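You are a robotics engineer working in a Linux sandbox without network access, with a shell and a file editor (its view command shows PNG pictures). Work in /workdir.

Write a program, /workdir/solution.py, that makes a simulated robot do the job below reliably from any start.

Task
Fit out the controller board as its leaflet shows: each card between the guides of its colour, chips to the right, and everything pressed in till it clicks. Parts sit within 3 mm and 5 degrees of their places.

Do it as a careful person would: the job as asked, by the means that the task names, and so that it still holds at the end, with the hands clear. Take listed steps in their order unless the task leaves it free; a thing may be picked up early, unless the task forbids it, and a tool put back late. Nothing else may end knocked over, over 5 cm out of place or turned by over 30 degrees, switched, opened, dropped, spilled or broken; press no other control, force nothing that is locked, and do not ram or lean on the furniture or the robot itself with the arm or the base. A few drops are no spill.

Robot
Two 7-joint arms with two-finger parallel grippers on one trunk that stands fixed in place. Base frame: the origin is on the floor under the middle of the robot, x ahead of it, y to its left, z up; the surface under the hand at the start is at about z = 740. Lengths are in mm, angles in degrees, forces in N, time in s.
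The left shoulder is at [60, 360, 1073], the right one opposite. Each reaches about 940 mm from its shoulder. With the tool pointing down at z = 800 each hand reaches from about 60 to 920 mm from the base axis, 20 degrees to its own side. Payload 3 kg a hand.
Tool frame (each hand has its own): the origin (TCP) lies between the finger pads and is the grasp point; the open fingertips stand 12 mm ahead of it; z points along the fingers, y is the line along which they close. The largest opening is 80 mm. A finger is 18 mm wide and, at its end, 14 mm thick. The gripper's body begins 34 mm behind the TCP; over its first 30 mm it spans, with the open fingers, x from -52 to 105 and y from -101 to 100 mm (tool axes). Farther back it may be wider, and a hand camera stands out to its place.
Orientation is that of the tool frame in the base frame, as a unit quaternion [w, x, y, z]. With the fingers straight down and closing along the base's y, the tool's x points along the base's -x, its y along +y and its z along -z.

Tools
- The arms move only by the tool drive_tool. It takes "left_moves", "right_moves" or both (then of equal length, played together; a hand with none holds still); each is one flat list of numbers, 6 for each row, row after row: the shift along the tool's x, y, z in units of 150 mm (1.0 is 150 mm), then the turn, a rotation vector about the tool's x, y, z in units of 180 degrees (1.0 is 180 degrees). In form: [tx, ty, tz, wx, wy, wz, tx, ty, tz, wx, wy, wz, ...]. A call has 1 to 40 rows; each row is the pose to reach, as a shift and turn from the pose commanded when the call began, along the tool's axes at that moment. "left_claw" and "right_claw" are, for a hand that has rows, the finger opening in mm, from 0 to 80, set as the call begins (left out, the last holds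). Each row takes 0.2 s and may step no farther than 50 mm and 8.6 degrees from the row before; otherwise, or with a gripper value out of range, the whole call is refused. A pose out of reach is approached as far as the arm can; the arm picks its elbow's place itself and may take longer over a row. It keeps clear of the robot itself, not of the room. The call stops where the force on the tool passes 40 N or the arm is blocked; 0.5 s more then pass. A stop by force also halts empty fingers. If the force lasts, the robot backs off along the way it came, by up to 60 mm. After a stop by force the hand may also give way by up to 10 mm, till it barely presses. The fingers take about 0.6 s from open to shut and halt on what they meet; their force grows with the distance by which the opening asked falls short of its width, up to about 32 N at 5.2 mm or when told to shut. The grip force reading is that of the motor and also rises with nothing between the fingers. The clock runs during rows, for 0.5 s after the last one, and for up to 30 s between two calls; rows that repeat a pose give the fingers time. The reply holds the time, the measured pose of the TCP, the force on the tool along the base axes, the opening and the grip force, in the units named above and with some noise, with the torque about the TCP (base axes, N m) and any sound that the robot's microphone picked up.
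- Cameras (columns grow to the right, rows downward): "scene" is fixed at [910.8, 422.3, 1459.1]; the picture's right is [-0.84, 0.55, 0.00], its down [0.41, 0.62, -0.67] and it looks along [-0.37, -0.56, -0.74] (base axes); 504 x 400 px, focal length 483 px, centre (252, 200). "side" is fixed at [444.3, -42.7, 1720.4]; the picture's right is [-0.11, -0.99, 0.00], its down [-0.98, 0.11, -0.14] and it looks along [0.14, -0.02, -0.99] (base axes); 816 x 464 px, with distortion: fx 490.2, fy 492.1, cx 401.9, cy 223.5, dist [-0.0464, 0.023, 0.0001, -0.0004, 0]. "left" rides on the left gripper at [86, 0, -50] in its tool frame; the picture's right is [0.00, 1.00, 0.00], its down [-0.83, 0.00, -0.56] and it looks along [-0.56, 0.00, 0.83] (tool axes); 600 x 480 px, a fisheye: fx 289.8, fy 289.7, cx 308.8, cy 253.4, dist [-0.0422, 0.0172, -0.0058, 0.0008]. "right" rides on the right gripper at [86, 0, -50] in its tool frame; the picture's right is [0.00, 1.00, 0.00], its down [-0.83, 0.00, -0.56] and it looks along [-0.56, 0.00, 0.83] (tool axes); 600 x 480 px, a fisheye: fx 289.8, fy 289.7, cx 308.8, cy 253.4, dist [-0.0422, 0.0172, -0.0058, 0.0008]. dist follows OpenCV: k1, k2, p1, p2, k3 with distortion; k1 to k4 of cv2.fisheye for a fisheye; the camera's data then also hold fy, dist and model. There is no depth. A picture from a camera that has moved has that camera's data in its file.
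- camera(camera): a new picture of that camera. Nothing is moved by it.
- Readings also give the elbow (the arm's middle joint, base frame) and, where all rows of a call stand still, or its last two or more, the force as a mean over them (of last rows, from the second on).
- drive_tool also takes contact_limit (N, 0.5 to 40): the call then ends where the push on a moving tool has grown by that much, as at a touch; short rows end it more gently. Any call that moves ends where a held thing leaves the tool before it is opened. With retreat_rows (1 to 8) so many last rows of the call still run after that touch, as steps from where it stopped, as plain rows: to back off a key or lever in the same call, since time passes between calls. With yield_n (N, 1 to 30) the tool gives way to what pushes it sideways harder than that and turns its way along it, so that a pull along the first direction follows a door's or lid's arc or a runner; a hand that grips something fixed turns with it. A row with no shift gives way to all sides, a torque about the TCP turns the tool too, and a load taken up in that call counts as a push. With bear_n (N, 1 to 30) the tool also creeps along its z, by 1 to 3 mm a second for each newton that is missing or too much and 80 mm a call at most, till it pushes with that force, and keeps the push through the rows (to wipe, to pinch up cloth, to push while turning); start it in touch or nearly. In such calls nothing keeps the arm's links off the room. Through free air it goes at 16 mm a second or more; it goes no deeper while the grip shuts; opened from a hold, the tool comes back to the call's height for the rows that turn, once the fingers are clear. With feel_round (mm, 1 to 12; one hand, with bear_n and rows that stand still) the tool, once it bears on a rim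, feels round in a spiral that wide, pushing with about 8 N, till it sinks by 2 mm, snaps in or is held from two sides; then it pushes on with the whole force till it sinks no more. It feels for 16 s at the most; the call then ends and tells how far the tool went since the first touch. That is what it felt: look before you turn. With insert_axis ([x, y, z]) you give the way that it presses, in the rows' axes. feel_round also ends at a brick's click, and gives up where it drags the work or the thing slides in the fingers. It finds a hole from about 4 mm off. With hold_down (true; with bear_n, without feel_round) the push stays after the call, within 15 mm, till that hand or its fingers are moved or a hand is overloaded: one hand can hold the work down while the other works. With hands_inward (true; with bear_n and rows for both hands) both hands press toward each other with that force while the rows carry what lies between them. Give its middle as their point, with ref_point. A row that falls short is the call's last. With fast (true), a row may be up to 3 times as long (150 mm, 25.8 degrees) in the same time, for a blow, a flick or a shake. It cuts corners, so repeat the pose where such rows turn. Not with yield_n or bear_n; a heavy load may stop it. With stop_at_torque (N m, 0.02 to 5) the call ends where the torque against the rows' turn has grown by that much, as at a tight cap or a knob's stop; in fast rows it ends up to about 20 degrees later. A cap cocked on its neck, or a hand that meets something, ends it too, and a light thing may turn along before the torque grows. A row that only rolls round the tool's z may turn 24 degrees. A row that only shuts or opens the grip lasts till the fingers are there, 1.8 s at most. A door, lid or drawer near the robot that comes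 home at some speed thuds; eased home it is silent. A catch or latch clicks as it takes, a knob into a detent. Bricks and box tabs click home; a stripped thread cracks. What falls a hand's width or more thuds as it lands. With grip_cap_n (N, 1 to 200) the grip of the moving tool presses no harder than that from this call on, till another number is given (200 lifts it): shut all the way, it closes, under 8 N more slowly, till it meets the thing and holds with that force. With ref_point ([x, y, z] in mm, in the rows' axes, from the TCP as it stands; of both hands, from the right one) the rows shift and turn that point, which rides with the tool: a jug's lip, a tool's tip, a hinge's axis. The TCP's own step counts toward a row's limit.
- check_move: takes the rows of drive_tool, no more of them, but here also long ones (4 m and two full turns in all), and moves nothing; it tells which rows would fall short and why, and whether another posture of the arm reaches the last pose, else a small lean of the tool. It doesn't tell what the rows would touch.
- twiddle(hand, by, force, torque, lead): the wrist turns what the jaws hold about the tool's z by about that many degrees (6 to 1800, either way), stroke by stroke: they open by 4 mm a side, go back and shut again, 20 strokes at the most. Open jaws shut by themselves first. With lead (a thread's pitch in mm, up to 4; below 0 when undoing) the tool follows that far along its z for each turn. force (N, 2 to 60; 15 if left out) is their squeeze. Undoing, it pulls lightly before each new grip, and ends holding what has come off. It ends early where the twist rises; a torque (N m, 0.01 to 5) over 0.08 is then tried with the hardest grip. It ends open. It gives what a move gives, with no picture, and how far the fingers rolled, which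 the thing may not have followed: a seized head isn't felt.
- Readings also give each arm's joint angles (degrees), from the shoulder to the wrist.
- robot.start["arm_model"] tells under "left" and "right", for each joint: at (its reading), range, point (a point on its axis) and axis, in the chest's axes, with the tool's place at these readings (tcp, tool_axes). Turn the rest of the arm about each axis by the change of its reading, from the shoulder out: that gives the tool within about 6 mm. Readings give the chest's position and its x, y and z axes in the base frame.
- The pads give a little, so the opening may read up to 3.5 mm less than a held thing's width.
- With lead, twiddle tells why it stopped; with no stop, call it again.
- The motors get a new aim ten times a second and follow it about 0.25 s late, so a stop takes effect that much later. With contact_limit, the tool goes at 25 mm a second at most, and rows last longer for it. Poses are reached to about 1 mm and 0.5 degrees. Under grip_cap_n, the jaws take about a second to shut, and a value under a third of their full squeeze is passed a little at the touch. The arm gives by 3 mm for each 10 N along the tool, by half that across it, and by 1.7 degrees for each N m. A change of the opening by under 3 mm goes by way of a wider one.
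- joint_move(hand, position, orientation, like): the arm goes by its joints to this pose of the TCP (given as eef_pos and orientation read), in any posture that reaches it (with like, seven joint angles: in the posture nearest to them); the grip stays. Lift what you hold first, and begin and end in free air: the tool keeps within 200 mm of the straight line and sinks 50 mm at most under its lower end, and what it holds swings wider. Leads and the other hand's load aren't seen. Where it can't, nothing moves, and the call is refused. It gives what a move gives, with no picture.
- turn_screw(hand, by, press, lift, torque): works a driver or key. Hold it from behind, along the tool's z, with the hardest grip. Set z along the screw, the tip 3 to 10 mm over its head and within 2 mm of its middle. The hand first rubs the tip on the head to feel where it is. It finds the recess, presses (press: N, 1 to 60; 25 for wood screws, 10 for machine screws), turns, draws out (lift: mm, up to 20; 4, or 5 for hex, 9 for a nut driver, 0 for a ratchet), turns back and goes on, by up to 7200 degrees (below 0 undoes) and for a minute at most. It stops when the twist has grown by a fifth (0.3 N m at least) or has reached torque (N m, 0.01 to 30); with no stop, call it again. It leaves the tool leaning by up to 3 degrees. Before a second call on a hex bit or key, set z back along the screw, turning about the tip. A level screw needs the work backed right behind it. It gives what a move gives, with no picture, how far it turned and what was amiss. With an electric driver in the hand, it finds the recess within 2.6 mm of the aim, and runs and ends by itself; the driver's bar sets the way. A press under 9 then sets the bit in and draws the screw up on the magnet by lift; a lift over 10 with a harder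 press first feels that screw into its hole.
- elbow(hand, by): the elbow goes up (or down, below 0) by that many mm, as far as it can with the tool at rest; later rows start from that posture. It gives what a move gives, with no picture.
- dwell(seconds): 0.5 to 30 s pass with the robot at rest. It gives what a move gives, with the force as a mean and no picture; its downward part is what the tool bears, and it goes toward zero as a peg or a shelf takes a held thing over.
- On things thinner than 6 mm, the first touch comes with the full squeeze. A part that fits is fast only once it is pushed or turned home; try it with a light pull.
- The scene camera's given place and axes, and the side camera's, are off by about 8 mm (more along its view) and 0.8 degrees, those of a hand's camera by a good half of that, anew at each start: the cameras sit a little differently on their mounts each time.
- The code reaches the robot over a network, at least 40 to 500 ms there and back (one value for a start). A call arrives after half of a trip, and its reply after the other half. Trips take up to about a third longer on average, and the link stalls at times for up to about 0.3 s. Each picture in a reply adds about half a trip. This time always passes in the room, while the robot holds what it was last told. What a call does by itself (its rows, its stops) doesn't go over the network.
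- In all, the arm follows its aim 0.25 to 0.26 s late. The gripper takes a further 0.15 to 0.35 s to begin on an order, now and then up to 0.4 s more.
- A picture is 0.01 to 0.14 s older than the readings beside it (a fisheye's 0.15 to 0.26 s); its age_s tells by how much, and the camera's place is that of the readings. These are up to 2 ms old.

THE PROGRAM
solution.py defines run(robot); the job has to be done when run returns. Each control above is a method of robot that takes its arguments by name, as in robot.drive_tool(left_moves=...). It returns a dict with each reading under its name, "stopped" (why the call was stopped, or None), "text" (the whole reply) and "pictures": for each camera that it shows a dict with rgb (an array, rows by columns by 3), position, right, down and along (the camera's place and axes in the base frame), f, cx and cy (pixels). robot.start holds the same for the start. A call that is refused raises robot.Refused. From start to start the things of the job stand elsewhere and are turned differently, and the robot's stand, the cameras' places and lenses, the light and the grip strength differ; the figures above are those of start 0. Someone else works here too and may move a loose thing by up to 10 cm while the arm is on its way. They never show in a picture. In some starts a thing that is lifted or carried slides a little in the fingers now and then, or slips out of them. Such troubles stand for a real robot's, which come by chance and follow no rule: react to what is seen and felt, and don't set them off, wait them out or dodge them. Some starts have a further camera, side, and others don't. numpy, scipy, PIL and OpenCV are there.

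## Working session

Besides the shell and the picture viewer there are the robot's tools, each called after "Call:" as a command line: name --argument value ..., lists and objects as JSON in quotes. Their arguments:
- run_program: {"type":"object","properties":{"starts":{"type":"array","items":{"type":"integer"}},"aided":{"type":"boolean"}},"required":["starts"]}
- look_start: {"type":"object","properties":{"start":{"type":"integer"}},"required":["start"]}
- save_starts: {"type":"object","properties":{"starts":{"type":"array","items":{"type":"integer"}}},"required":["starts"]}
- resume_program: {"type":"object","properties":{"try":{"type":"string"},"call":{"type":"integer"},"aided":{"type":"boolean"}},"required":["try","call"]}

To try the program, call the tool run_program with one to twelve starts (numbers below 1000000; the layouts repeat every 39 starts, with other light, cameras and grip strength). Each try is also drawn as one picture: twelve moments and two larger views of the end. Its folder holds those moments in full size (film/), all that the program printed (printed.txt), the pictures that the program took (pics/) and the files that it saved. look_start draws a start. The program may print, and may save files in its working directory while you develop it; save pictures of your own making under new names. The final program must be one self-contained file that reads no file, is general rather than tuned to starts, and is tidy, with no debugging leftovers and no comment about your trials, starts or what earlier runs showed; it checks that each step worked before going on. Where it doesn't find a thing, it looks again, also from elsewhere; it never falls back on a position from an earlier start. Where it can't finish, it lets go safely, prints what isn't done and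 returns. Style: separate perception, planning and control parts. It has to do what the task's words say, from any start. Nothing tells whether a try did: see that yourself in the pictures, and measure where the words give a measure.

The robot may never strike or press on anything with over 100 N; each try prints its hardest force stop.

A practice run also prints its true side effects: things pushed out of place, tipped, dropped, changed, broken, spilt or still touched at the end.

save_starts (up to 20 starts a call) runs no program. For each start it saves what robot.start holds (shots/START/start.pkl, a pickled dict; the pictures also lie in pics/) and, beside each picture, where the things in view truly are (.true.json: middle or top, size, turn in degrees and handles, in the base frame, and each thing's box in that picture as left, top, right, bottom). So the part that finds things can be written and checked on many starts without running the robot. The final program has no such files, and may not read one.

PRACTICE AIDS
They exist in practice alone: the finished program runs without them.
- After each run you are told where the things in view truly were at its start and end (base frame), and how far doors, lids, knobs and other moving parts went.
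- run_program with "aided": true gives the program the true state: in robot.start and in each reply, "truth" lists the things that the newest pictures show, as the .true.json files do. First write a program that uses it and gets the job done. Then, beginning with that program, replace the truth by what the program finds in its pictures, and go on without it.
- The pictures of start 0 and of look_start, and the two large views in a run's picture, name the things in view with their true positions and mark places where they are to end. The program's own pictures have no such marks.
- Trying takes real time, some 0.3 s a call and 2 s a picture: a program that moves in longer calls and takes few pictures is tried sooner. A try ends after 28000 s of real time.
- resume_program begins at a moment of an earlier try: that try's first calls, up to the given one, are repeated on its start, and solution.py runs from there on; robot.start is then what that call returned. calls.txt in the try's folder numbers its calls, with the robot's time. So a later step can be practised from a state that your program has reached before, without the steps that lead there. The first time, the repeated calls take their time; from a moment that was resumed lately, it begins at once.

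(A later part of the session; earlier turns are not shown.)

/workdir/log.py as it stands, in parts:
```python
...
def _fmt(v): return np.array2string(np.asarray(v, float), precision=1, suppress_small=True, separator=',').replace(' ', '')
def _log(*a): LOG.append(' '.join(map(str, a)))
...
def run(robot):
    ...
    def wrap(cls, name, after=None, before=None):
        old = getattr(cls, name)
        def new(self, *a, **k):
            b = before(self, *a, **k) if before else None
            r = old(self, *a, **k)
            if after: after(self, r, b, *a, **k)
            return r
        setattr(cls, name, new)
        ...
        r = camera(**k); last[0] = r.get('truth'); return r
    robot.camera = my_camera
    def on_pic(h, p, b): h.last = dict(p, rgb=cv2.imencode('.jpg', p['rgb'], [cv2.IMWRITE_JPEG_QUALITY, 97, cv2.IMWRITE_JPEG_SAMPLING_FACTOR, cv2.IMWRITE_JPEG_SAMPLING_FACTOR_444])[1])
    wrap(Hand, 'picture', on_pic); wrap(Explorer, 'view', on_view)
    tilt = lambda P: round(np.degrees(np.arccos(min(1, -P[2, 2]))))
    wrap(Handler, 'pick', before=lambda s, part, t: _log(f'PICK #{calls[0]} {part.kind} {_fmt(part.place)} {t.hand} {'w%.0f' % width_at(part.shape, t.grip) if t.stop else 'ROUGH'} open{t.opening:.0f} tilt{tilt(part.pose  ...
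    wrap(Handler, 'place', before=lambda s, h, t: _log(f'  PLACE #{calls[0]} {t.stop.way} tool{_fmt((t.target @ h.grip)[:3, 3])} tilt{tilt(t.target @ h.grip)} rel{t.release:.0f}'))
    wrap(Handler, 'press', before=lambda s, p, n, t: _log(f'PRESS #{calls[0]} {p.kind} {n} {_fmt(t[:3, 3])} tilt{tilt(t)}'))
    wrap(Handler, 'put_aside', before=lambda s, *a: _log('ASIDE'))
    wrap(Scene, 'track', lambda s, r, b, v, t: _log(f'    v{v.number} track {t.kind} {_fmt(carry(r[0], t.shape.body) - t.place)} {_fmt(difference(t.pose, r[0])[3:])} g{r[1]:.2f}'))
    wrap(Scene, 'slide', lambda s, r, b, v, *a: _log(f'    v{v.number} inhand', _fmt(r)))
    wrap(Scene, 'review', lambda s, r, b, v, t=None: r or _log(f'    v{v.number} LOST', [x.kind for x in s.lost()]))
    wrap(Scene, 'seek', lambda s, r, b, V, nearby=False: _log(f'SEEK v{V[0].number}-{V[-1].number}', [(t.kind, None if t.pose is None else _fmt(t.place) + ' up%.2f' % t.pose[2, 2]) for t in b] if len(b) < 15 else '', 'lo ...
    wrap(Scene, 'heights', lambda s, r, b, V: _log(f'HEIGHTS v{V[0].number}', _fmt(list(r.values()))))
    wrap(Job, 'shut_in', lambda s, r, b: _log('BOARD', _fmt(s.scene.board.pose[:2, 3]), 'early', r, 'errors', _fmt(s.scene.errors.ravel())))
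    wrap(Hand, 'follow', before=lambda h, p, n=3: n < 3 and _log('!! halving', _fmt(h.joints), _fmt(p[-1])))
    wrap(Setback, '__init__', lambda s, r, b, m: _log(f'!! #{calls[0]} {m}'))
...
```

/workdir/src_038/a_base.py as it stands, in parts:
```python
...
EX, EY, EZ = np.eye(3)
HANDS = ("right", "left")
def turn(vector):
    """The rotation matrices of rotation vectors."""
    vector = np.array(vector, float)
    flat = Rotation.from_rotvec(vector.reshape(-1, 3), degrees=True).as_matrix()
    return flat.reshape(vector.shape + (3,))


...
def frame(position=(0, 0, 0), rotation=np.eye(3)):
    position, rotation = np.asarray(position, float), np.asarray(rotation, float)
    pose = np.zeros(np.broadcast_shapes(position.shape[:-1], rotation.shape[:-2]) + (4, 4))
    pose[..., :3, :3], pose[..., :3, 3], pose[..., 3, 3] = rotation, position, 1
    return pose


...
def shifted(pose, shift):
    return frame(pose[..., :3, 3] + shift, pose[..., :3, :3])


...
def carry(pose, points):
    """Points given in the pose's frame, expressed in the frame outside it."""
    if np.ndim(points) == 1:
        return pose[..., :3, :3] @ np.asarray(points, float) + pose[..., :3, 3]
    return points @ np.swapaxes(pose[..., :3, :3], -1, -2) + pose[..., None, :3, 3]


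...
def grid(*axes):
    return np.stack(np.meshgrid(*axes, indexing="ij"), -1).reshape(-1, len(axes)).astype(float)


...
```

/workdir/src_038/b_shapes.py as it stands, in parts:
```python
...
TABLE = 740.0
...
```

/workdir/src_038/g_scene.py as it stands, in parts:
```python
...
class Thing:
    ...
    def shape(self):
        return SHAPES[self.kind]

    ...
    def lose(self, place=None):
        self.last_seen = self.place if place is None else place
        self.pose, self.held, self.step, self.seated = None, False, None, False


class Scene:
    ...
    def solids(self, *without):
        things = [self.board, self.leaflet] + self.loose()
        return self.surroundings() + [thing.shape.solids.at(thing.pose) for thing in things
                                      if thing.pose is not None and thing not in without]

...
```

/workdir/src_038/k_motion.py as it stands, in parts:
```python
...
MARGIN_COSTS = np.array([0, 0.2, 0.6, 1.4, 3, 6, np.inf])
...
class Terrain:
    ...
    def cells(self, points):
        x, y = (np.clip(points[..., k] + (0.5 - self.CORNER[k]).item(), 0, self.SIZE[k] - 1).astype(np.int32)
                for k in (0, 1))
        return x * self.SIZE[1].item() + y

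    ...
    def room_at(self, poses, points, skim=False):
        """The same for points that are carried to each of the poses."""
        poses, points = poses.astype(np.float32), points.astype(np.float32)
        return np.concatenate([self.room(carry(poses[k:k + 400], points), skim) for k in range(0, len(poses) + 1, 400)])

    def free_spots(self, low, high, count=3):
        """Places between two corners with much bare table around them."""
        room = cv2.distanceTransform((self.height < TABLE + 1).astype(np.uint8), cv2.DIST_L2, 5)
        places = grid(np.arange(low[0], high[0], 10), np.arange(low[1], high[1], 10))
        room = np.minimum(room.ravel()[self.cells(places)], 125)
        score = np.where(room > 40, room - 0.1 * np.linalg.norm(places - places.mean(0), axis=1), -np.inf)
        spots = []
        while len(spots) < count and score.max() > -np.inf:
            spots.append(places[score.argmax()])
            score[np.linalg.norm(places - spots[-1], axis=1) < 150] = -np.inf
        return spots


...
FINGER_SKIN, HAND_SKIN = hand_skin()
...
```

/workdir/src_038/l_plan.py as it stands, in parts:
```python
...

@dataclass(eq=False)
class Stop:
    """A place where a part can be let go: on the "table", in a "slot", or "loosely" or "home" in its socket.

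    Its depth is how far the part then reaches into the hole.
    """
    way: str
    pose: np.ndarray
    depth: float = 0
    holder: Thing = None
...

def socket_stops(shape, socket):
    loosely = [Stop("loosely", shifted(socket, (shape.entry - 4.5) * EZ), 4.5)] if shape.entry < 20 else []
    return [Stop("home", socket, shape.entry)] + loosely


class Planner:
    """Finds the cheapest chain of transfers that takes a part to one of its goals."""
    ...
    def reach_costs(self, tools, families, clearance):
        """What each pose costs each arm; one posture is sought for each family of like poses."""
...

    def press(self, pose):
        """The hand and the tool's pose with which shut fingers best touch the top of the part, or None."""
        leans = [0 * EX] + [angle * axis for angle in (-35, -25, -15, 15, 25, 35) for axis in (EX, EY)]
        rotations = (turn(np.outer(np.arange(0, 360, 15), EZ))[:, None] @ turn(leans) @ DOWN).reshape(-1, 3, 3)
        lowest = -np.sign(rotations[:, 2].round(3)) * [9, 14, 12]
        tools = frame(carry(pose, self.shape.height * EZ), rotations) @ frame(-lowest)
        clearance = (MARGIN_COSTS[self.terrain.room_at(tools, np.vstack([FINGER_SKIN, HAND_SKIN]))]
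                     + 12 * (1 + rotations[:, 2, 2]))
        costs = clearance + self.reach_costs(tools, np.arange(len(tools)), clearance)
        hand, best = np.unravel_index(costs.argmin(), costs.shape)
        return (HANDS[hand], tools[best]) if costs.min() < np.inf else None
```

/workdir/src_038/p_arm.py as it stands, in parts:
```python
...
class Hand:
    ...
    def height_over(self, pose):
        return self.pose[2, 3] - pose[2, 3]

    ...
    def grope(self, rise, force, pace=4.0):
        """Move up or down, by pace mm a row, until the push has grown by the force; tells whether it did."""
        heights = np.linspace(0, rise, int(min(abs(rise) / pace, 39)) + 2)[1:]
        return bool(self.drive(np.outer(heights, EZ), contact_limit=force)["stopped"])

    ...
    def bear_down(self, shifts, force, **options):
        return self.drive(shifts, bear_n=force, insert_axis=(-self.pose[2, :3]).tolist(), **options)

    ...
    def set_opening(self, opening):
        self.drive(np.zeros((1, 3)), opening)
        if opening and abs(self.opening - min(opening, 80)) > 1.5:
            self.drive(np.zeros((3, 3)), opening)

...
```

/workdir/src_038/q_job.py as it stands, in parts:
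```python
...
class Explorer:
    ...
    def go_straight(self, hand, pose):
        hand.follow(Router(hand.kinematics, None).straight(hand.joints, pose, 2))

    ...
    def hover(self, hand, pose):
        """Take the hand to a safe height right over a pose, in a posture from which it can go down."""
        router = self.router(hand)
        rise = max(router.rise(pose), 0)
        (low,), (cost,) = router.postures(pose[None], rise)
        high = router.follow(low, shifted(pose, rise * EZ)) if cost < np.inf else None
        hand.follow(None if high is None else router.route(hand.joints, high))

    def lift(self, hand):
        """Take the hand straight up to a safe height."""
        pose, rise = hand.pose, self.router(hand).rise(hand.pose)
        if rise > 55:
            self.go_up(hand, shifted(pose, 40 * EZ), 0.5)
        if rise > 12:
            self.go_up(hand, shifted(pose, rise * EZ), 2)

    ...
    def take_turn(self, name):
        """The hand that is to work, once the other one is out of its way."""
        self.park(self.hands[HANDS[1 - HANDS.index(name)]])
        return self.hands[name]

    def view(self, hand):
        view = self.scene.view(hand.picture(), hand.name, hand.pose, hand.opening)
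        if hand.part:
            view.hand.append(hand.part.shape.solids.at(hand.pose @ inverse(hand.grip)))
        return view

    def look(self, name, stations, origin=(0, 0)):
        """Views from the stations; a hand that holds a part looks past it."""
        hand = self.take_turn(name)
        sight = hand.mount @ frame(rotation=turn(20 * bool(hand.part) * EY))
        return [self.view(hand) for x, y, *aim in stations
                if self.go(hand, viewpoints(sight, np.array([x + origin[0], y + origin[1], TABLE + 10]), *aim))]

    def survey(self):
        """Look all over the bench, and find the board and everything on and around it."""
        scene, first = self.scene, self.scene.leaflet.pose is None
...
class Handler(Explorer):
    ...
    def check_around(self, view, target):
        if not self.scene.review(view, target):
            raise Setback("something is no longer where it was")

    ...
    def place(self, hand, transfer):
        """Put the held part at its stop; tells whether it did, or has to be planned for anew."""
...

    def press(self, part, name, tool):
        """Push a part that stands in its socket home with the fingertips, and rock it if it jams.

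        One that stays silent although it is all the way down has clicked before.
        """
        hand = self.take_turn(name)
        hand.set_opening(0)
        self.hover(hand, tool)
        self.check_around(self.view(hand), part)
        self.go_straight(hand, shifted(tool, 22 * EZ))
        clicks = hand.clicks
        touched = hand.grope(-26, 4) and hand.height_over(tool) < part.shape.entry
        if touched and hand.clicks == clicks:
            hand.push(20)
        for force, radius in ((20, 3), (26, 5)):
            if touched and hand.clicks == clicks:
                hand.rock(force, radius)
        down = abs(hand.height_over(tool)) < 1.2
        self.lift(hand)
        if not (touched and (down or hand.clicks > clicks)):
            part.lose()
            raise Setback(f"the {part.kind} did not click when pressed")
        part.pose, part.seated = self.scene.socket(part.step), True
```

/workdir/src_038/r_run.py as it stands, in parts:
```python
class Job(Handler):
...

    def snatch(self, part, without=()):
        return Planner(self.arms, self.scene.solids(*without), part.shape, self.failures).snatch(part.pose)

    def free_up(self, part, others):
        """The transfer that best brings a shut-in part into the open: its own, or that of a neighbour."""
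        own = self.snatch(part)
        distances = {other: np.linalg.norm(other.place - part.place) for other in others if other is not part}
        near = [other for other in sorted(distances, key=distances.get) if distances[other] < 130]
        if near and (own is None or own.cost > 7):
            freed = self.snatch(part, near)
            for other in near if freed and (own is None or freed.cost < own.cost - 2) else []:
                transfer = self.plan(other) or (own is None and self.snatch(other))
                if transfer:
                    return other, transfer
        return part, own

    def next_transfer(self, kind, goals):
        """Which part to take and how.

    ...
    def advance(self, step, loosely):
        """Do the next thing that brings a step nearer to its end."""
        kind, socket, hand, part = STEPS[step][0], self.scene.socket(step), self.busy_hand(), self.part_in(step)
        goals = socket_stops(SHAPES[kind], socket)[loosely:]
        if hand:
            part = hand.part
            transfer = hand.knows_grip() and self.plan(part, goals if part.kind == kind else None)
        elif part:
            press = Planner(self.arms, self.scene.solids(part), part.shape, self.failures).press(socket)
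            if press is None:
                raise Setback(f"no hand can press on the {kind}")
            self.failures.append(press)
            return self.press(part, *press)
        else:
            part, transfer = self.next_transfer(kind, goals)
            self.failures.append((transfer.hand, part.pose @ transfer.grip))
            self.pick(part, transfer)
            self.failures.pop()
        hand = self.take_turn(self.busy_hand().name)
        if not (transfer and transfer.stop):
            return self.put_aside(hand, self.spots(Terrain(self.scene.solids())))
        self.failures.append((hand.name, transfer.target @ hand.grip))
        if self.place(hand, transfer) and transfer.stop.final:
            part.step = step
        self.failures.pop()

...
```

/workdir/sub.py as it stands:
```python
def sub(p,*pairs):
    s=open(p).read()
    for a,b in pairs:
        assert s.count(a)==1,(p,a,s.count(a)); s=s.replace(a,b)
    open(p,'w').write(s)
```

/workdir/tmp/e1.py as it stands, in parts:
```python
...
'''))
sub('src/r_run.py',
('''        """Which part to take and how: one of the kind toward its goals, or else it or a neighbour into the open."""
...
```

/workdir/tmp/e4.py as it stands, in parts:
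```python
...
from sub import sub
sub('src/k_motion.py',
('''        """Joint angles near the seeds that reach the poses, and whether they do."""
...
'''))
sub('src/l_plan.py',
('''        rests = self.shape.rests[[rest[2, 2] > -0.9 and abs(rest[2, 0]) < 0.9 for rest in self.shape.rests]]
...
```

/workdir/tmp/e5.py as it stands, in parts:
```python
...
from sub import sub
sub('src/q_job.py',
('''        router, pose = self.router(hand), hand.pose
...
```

```bash
cd /workdir && python - <<'E'
from sub import sub
sub('src/k_motion.py',
('''    def free_spots(self, low, high, count=3):
        """Places between two corners with much bare table around them."""
        room = cv2.distanceTransform((self.height < TABLE + 1).astype(np.uint8), cv2.DIST_L2, 5)
        places = grid(np.arange(low[0], high[0], 10), np.arange(low[1], high[1], 10))
        room = np.minimum(room.ravel()[self.cells(places)], 125)
''','''    def covers(self, points):
        return points[..., 2] < self.height.ravel()[self.cells(points)]

    def openness(self, places):
        """How far the bare table reaches around each place."""
        distances = cv2.distanceTransform((self.height < TABLE + 1).astype(np.uint8), cv2.DIST_L2, 5)
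        return distances.ravel()[self.cells(places)]

    def free_spots(self, low, high, count=3):
        """Places between two corners with much bare table around them."""
        places = grid(np.arange(low[0], high[0], 10), np.arange(low[1], high[1], 10))
        room = np.minimum(self.openness(places), 125)
'''))
sub('src/l_plan.py',
('''    def press(self, pose):
        """The hand and the tool's pose with which shut fingers best touch the top of the part, or None."""
''','''    def touch(self, points):
        """The hand and the tool's pose with which shut fingers best touch the first point from above, or None.

        From there they can go on to the other points.
        """
'''),
('''        tools = frame(carry(pose, self.shape.height * EZ), rotations) @ frame(-lowest)
        clearance = (MARGIN_COSTS[self.terrain.room_at(tools, np.vstack([FINGER_SKIN, HAND_SKIN]))]
                     + 12 * (1 + rotations[:, 2, 2]))
        costs = clearance + self.reach_costs(tools, np.arange(len(tools)), clearance)
        hand, best = np.unravel_index(costs.argmin(), costs.shape)
        return (HANDS[hand], tools[best]) if costs.min() < np.inf else None
''','''        tools = frame(points[:, None], rotations) @ frame(-lowest)
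        room = np.max([self.terrain.room_at(poses, np.vstack([FINGER_SKIN, HAND_SKIN])) for poses in tools], 0)
        clearance = MARGIN_COSTS[room] + 12 * (1 + rotations[:, 2, 2])
        costs = clearance + self.reach_costs(tools[0], np.arange(len(rotations)), clearance)
        hand, best = np.unravel_index(costs.argmin(), costs.shape)
        return (HANDS[hand], tools[0, best]) if costs.min() < np.inf else None

    def drag(self, pose):
        """How fingertips can draw a part that lies flat into the open, or None."""
        skin = carry(pose, self.shape.skin)
        middle, top = skin.mean(0), skin[:, 2].max()
        shifts = np.arange(0, 81, 5)[:, None, None] * (turn(np.outer(np.arange(0, 360, 15), EZ)) @ EX)
        blocked = self.terrain.covers(middle + shifts[:, :, None] + 0.8 * (skin - middle)).any(-1).cumsum(0) > 0
        gain = np.minimum(self.terrain.openness(middle + shifts), 55) - 0.1 * np.linalg.norm(shifts, axis=-1)
        gain = np.where(blocked, 0, gain - gain[0])
        end, way = np.unravel_index(gain.argmax(), gain.shape)
        touch = gain.max() > 5 and top < TABLE + 25 and self.touch(shifts[:end + 1, way] + [*middle[:2], top])
        return Drag(*touch, shifts[end, way]) if touch else None
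'''),
('''def socket_stops(''','''@dataclass
class Drag:
    """One hand sets its shut fingertips on a part, with the tool at this pose, and draws it over the table."""
    hand: str
    tool: np.ndarray
    shift: np.ndarray


def socket_stops('''))
sub('src/q_job.py',
('''    def press(self, part, name, tool):
''','''    def point_at(self, part, name, tool):
        """Bring the shut fingertips to just over the pose in which they touch a part; returns the hand."""
        hand = self.take_turn(name)
        hand.set_opening(0)
        self.hover(hand, tool)
        self.check_around(self.view(hand), part)
        self.go_straight(hand, shifted(tool, 22 * EZ))
        return hand

    def drag(self, part, drag):
        """Draw a part over the table under the fingertips; it then has to be found again."""
        hand = self.point_at(part, drag.hand, drag.tool)
        if hand.grope(-28, 3) and hand.height_over(drag.tool) < 3:
            hand.bear_down(np.outer(np.linspace(0, 1, 20), drag.shift), 4, contact_limit=12)
        part.lose(part.place + drag.shift)
        self.lift(hand)

    def press(self, part, name, tool):
'''),
('''        hand = self.take_turn(name)
        hand.set_opening(0)
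        self.hover(hand, tool)
        self.check_around(self.view(hand), part)
        self.go_straight(hand, shifted(tool, 22 * EZ))
        clicks = hand.clicks
''','''        hand = self.point_at(part, name, tool)
        clicks = hand.clicks
'''))
sub('src/r_run.py',
('''    def snatch(self, part, without=()):
        return Planner(self.arms, self.scene.solids(*without), part.shape, self.failures).snatch(part.pose)

    def free_up(self, part, others):
        """The transfer that best brings a shut-in part into the open: its own, or that of a neighbour."""
''','''    def planner(self, part, *without):
        return Planner(self.arms, self.scene.solids(*without), part.shape, self.failures)

    def snatch(self, part, without=()):
        return self.planner(part, *without).snatch(part.pose)

    def free_up(self, part, others):
        """What best brings a shut-in part into the open: a transfer of it or of a neighbour, or a drag.

        Drags and tight grips take turns.
        """
'''),
('''                    return other, transfer
        return part, own
''','''                    return other, transfer
        if own is None or (own.cost > 12 and len(self.failures) % 2 == 0):
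            return part, self.planner(part, part).drag(part.pose) or own
        return part, own
'''),
('''            press = Planner(self.arms, self.scene.solids(part), part.shape, self.failures).press(socket)
''','''            press = self.planner(part, part).touch(carry(socket, part.shape.height * EZ)[None])
'''),
('''            part, transfer = self.next_transfer(kind, goals)
''','''            part, transfer = self.next_transfer(kind, goals)
            if isinstance(transfer, Drag):
                self.failures.append((transfer.hand, transfer.tool))
                return self.drag(part, transfer)
'''))
sub('log.py',("    wrap(Handler, 'put_aside'","    wrap(Handler, 'drag', before=lambda s, p, d: _log(f'DRAG #{calls[0]} {p.kind} {d.hand} {_fmt(d.tool[:3, 3])} tilt{tilt(d.tool)} by {_fmt(d.shift)}'))\n    wrap(Handler, 'put_aside'"))
E
python res.py 039_start653 41 tmp/x1.py
```

```text
call 326 326 457.6 s camera
```

Call:
resume_program --try "039_start653" --call 326 --aided true

```text
start 653: the program ran to its end; ended at 611 s after 112 calls; force stops 0; side effects: none; picture: runs/040_start653/film.png
truly, at the start (base frame, mm): white circuit card middle [571.0, 143.0, 787.0], turned -89.0 degrees; red circuit card middle [572.0, 69.0, 787.0], turned -89.0 degrees; yellow circuit card middle [570.0, 213.0, 787.0], turned -89.0 degrees; green circuit card middle [572.0, 105.0, 787.0], turned -89.0 degrees; blue circuit card middle [571.0, 177.0, 787.0], turned -89.0 degrees; relay middle [575.0, -303.0, 762.0], turned 157.0 degrees; blade fuse middle [415.0, -73.0, 744.0], turned -43.0 degrees; relay middle [453.0, 33.0, 762.0], turned 23.0 degrees; blade fuse middle [618.0, -28.0, 746.0], turned 0.0 degrees; green loop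 plug middle [751.0, -306.0, 759.0], turned -66.0 degrees; orange loop plug middle [867.0, -292.0, 759.0], turned -140.0 degrees; capacitor middle [432.0, -163.0, 763.0], turned -165.0 degrees; memory cell middle [500.0, -40.0, 757.0], turned 90.0 degrees; card stand middle [571.0, 145.0, 753.0], turned -89.0 degrees; parts block middle [575.0, -119.0, 747.0], turned -90.0 degrees
truly, at the end (base frame, mm): white circuit card middle [738.0, 134.0, 797.0], turned -90.0 degrees; red circuit card middle [738.0, 97.0, 797.0], turned -90.0 degrees; yellow circuit card middle [738.0, 61.0, 797.0], turned -90.0 degrees; green circuit card middle [738.0, 25.0, 797.0], turned -90.0 degrees; blue circuit card middle [738.0, -11.0, 797.0], turned -90.0 degrees; relay middle [763.0, -58.0, 777.0], turned 90.0 degrees; blade fuse middle [714.0, -58.0, 770.0], turned -90.0 degrees; relay middle [763.0, -105.0, 777.0], turned -90.0 degrees; blade fuse middle [714.0, -105.0, 770.0], turned 90.0 degrees; green loop plug middle [751.0, -306.0, 759.0], turned -66.0 degrees; orange loop plug middle [867.0, -292.0, 759.0], turned -140.0 degrees; capacitor middle [760.0, -153.0, 776.0], turned 35.0 degrees; memory cell middle [695.0, -153.0, 770.0], turned -18.0 degrees; parts block middle [575.0, -120.0, 747.0], turned -90.0 degrees; controller leaflet middle [926.0, -31.0, 873.0], turned -89.0 degrees; card stand middle [571.0, 145.0, 753.0], turned -89.0 degrees
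Not done: orange plug, green plug.
cpu 16 sim 611 calls 109
```

```bash
cd /workdir && cut -c1-200 runs/040_start653/log.txt | head -30
```

```text
SEEK v0-3 [('fuse', '[619.9,-24.1,744.5] up-0.00')] lost []
DRAG #12 fuse right [618.2,-27.2,761.] tilt0 by [-35.4,35.4,0.]
    #13 475s r drive [591.6,-8.5,892.1] F[0.4,-0.2,-1.4] w0.0 
    v4 track fuse [0.5,-0.2,0.] [-0.,-0.5,-0.] g0.91
    #18 483s r grope3 [618.2,-27.,763.3] F[-1.,-0.1,0.9] w0.0 the force on the tool changed by as much as was as
    #19 488s r feel4/0 [582.6,8.,761.4] F[0.7,0.2,2.9] w0.0 
SEEK v5-8 [('fuse', '[587.8,8.4,744.5] up0.00')] lost []
PICK #33 fuse [587.8,8.4,744.5] left w29 open43 tilt10 cost24.4
    #35 510s l drive [400.2,449.4,1040.3] F[0.7,1.,-1.] w43.7 
    v9 track fuse [0.7,-0.4,-0.] [-0.,-0.3,0.] g0.91
    #40 517s l grope4 [588.,6.7,754.8] F[0.3,0.3,0.1] w43.7 
    #41 518s l drive [588.,6.8,754.7] F[-0.3,0.,0.8] w27.7 
    #42 521s l grope2.5 [588.5,6.9,782.3] F[0.8,-0.2,0.] w27.7 
  PLACE #44 table tool[419.1,-90.9,754.7] tilt10 rel43
    v10 TRUE [1.,-0.1,-0.2] tilt 90 vs 90
    #50 531s l grope2.5 [419.4,-91.9,754.7] F[0.3,0.,-0.8] w27.7 the force on the tool changed by as much as was as
    #51 532s l drive [419.4,-91.9,754.7] F[-0.1,0.1,-0.5] w42.9 
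PICK #53 fuse [420.,-90.,744.5] right w29 open43 tilt30 cost18.5
    #55 541s r drive [399.9,-389.9,1040.] F[0.3,-0.5,-0.2] w42.9 
    v11 track fuse [0.3,-0.9,0.] [0.,0.5,0.] g0.91
    #62 551s r grope4 [424.4,-86.9,756.3] F[0.1,-0.7,-0.4] w42.9 
    #63 553s r drive [424.4,-87.,756.5] F[0.7,-0.1,0.1] w28.1 
    #64 555s r grope2.5 [424.4,-86.9,783.4] F[0.,-0.7,-0.8] w28.1 
  PLACE #66 slot tool[574.1,-194.,770.6] tilt60 rel43
    v12 TRUE [0.5,0.2,-0.9] tilt 0 vs 0
    v12 inhand [-0.,0.,0.]
    v12 track block [0.6,0.,-0.] [-0.,0.,0.] g0.89
    v13 TRUE [-0.,0.3,-0.7] tilt 0 vs 0
    v13 inhand [-0.,0.,0.]
    #75 572s r grope2.5 [574.6,-194.3,770.] F[-0.5,-0.2,0.1] w28.1 the force on the tool changed by as much as was as
```

```bash
cd /workdir && python - <<'E'
from sub import sub
sub('src/q_job.py',('hand.height_over(drag.tool) < 3','hand.height_over(drag.tool) < 5'))
E
python build.py log.py
```

```text
(no output)
```

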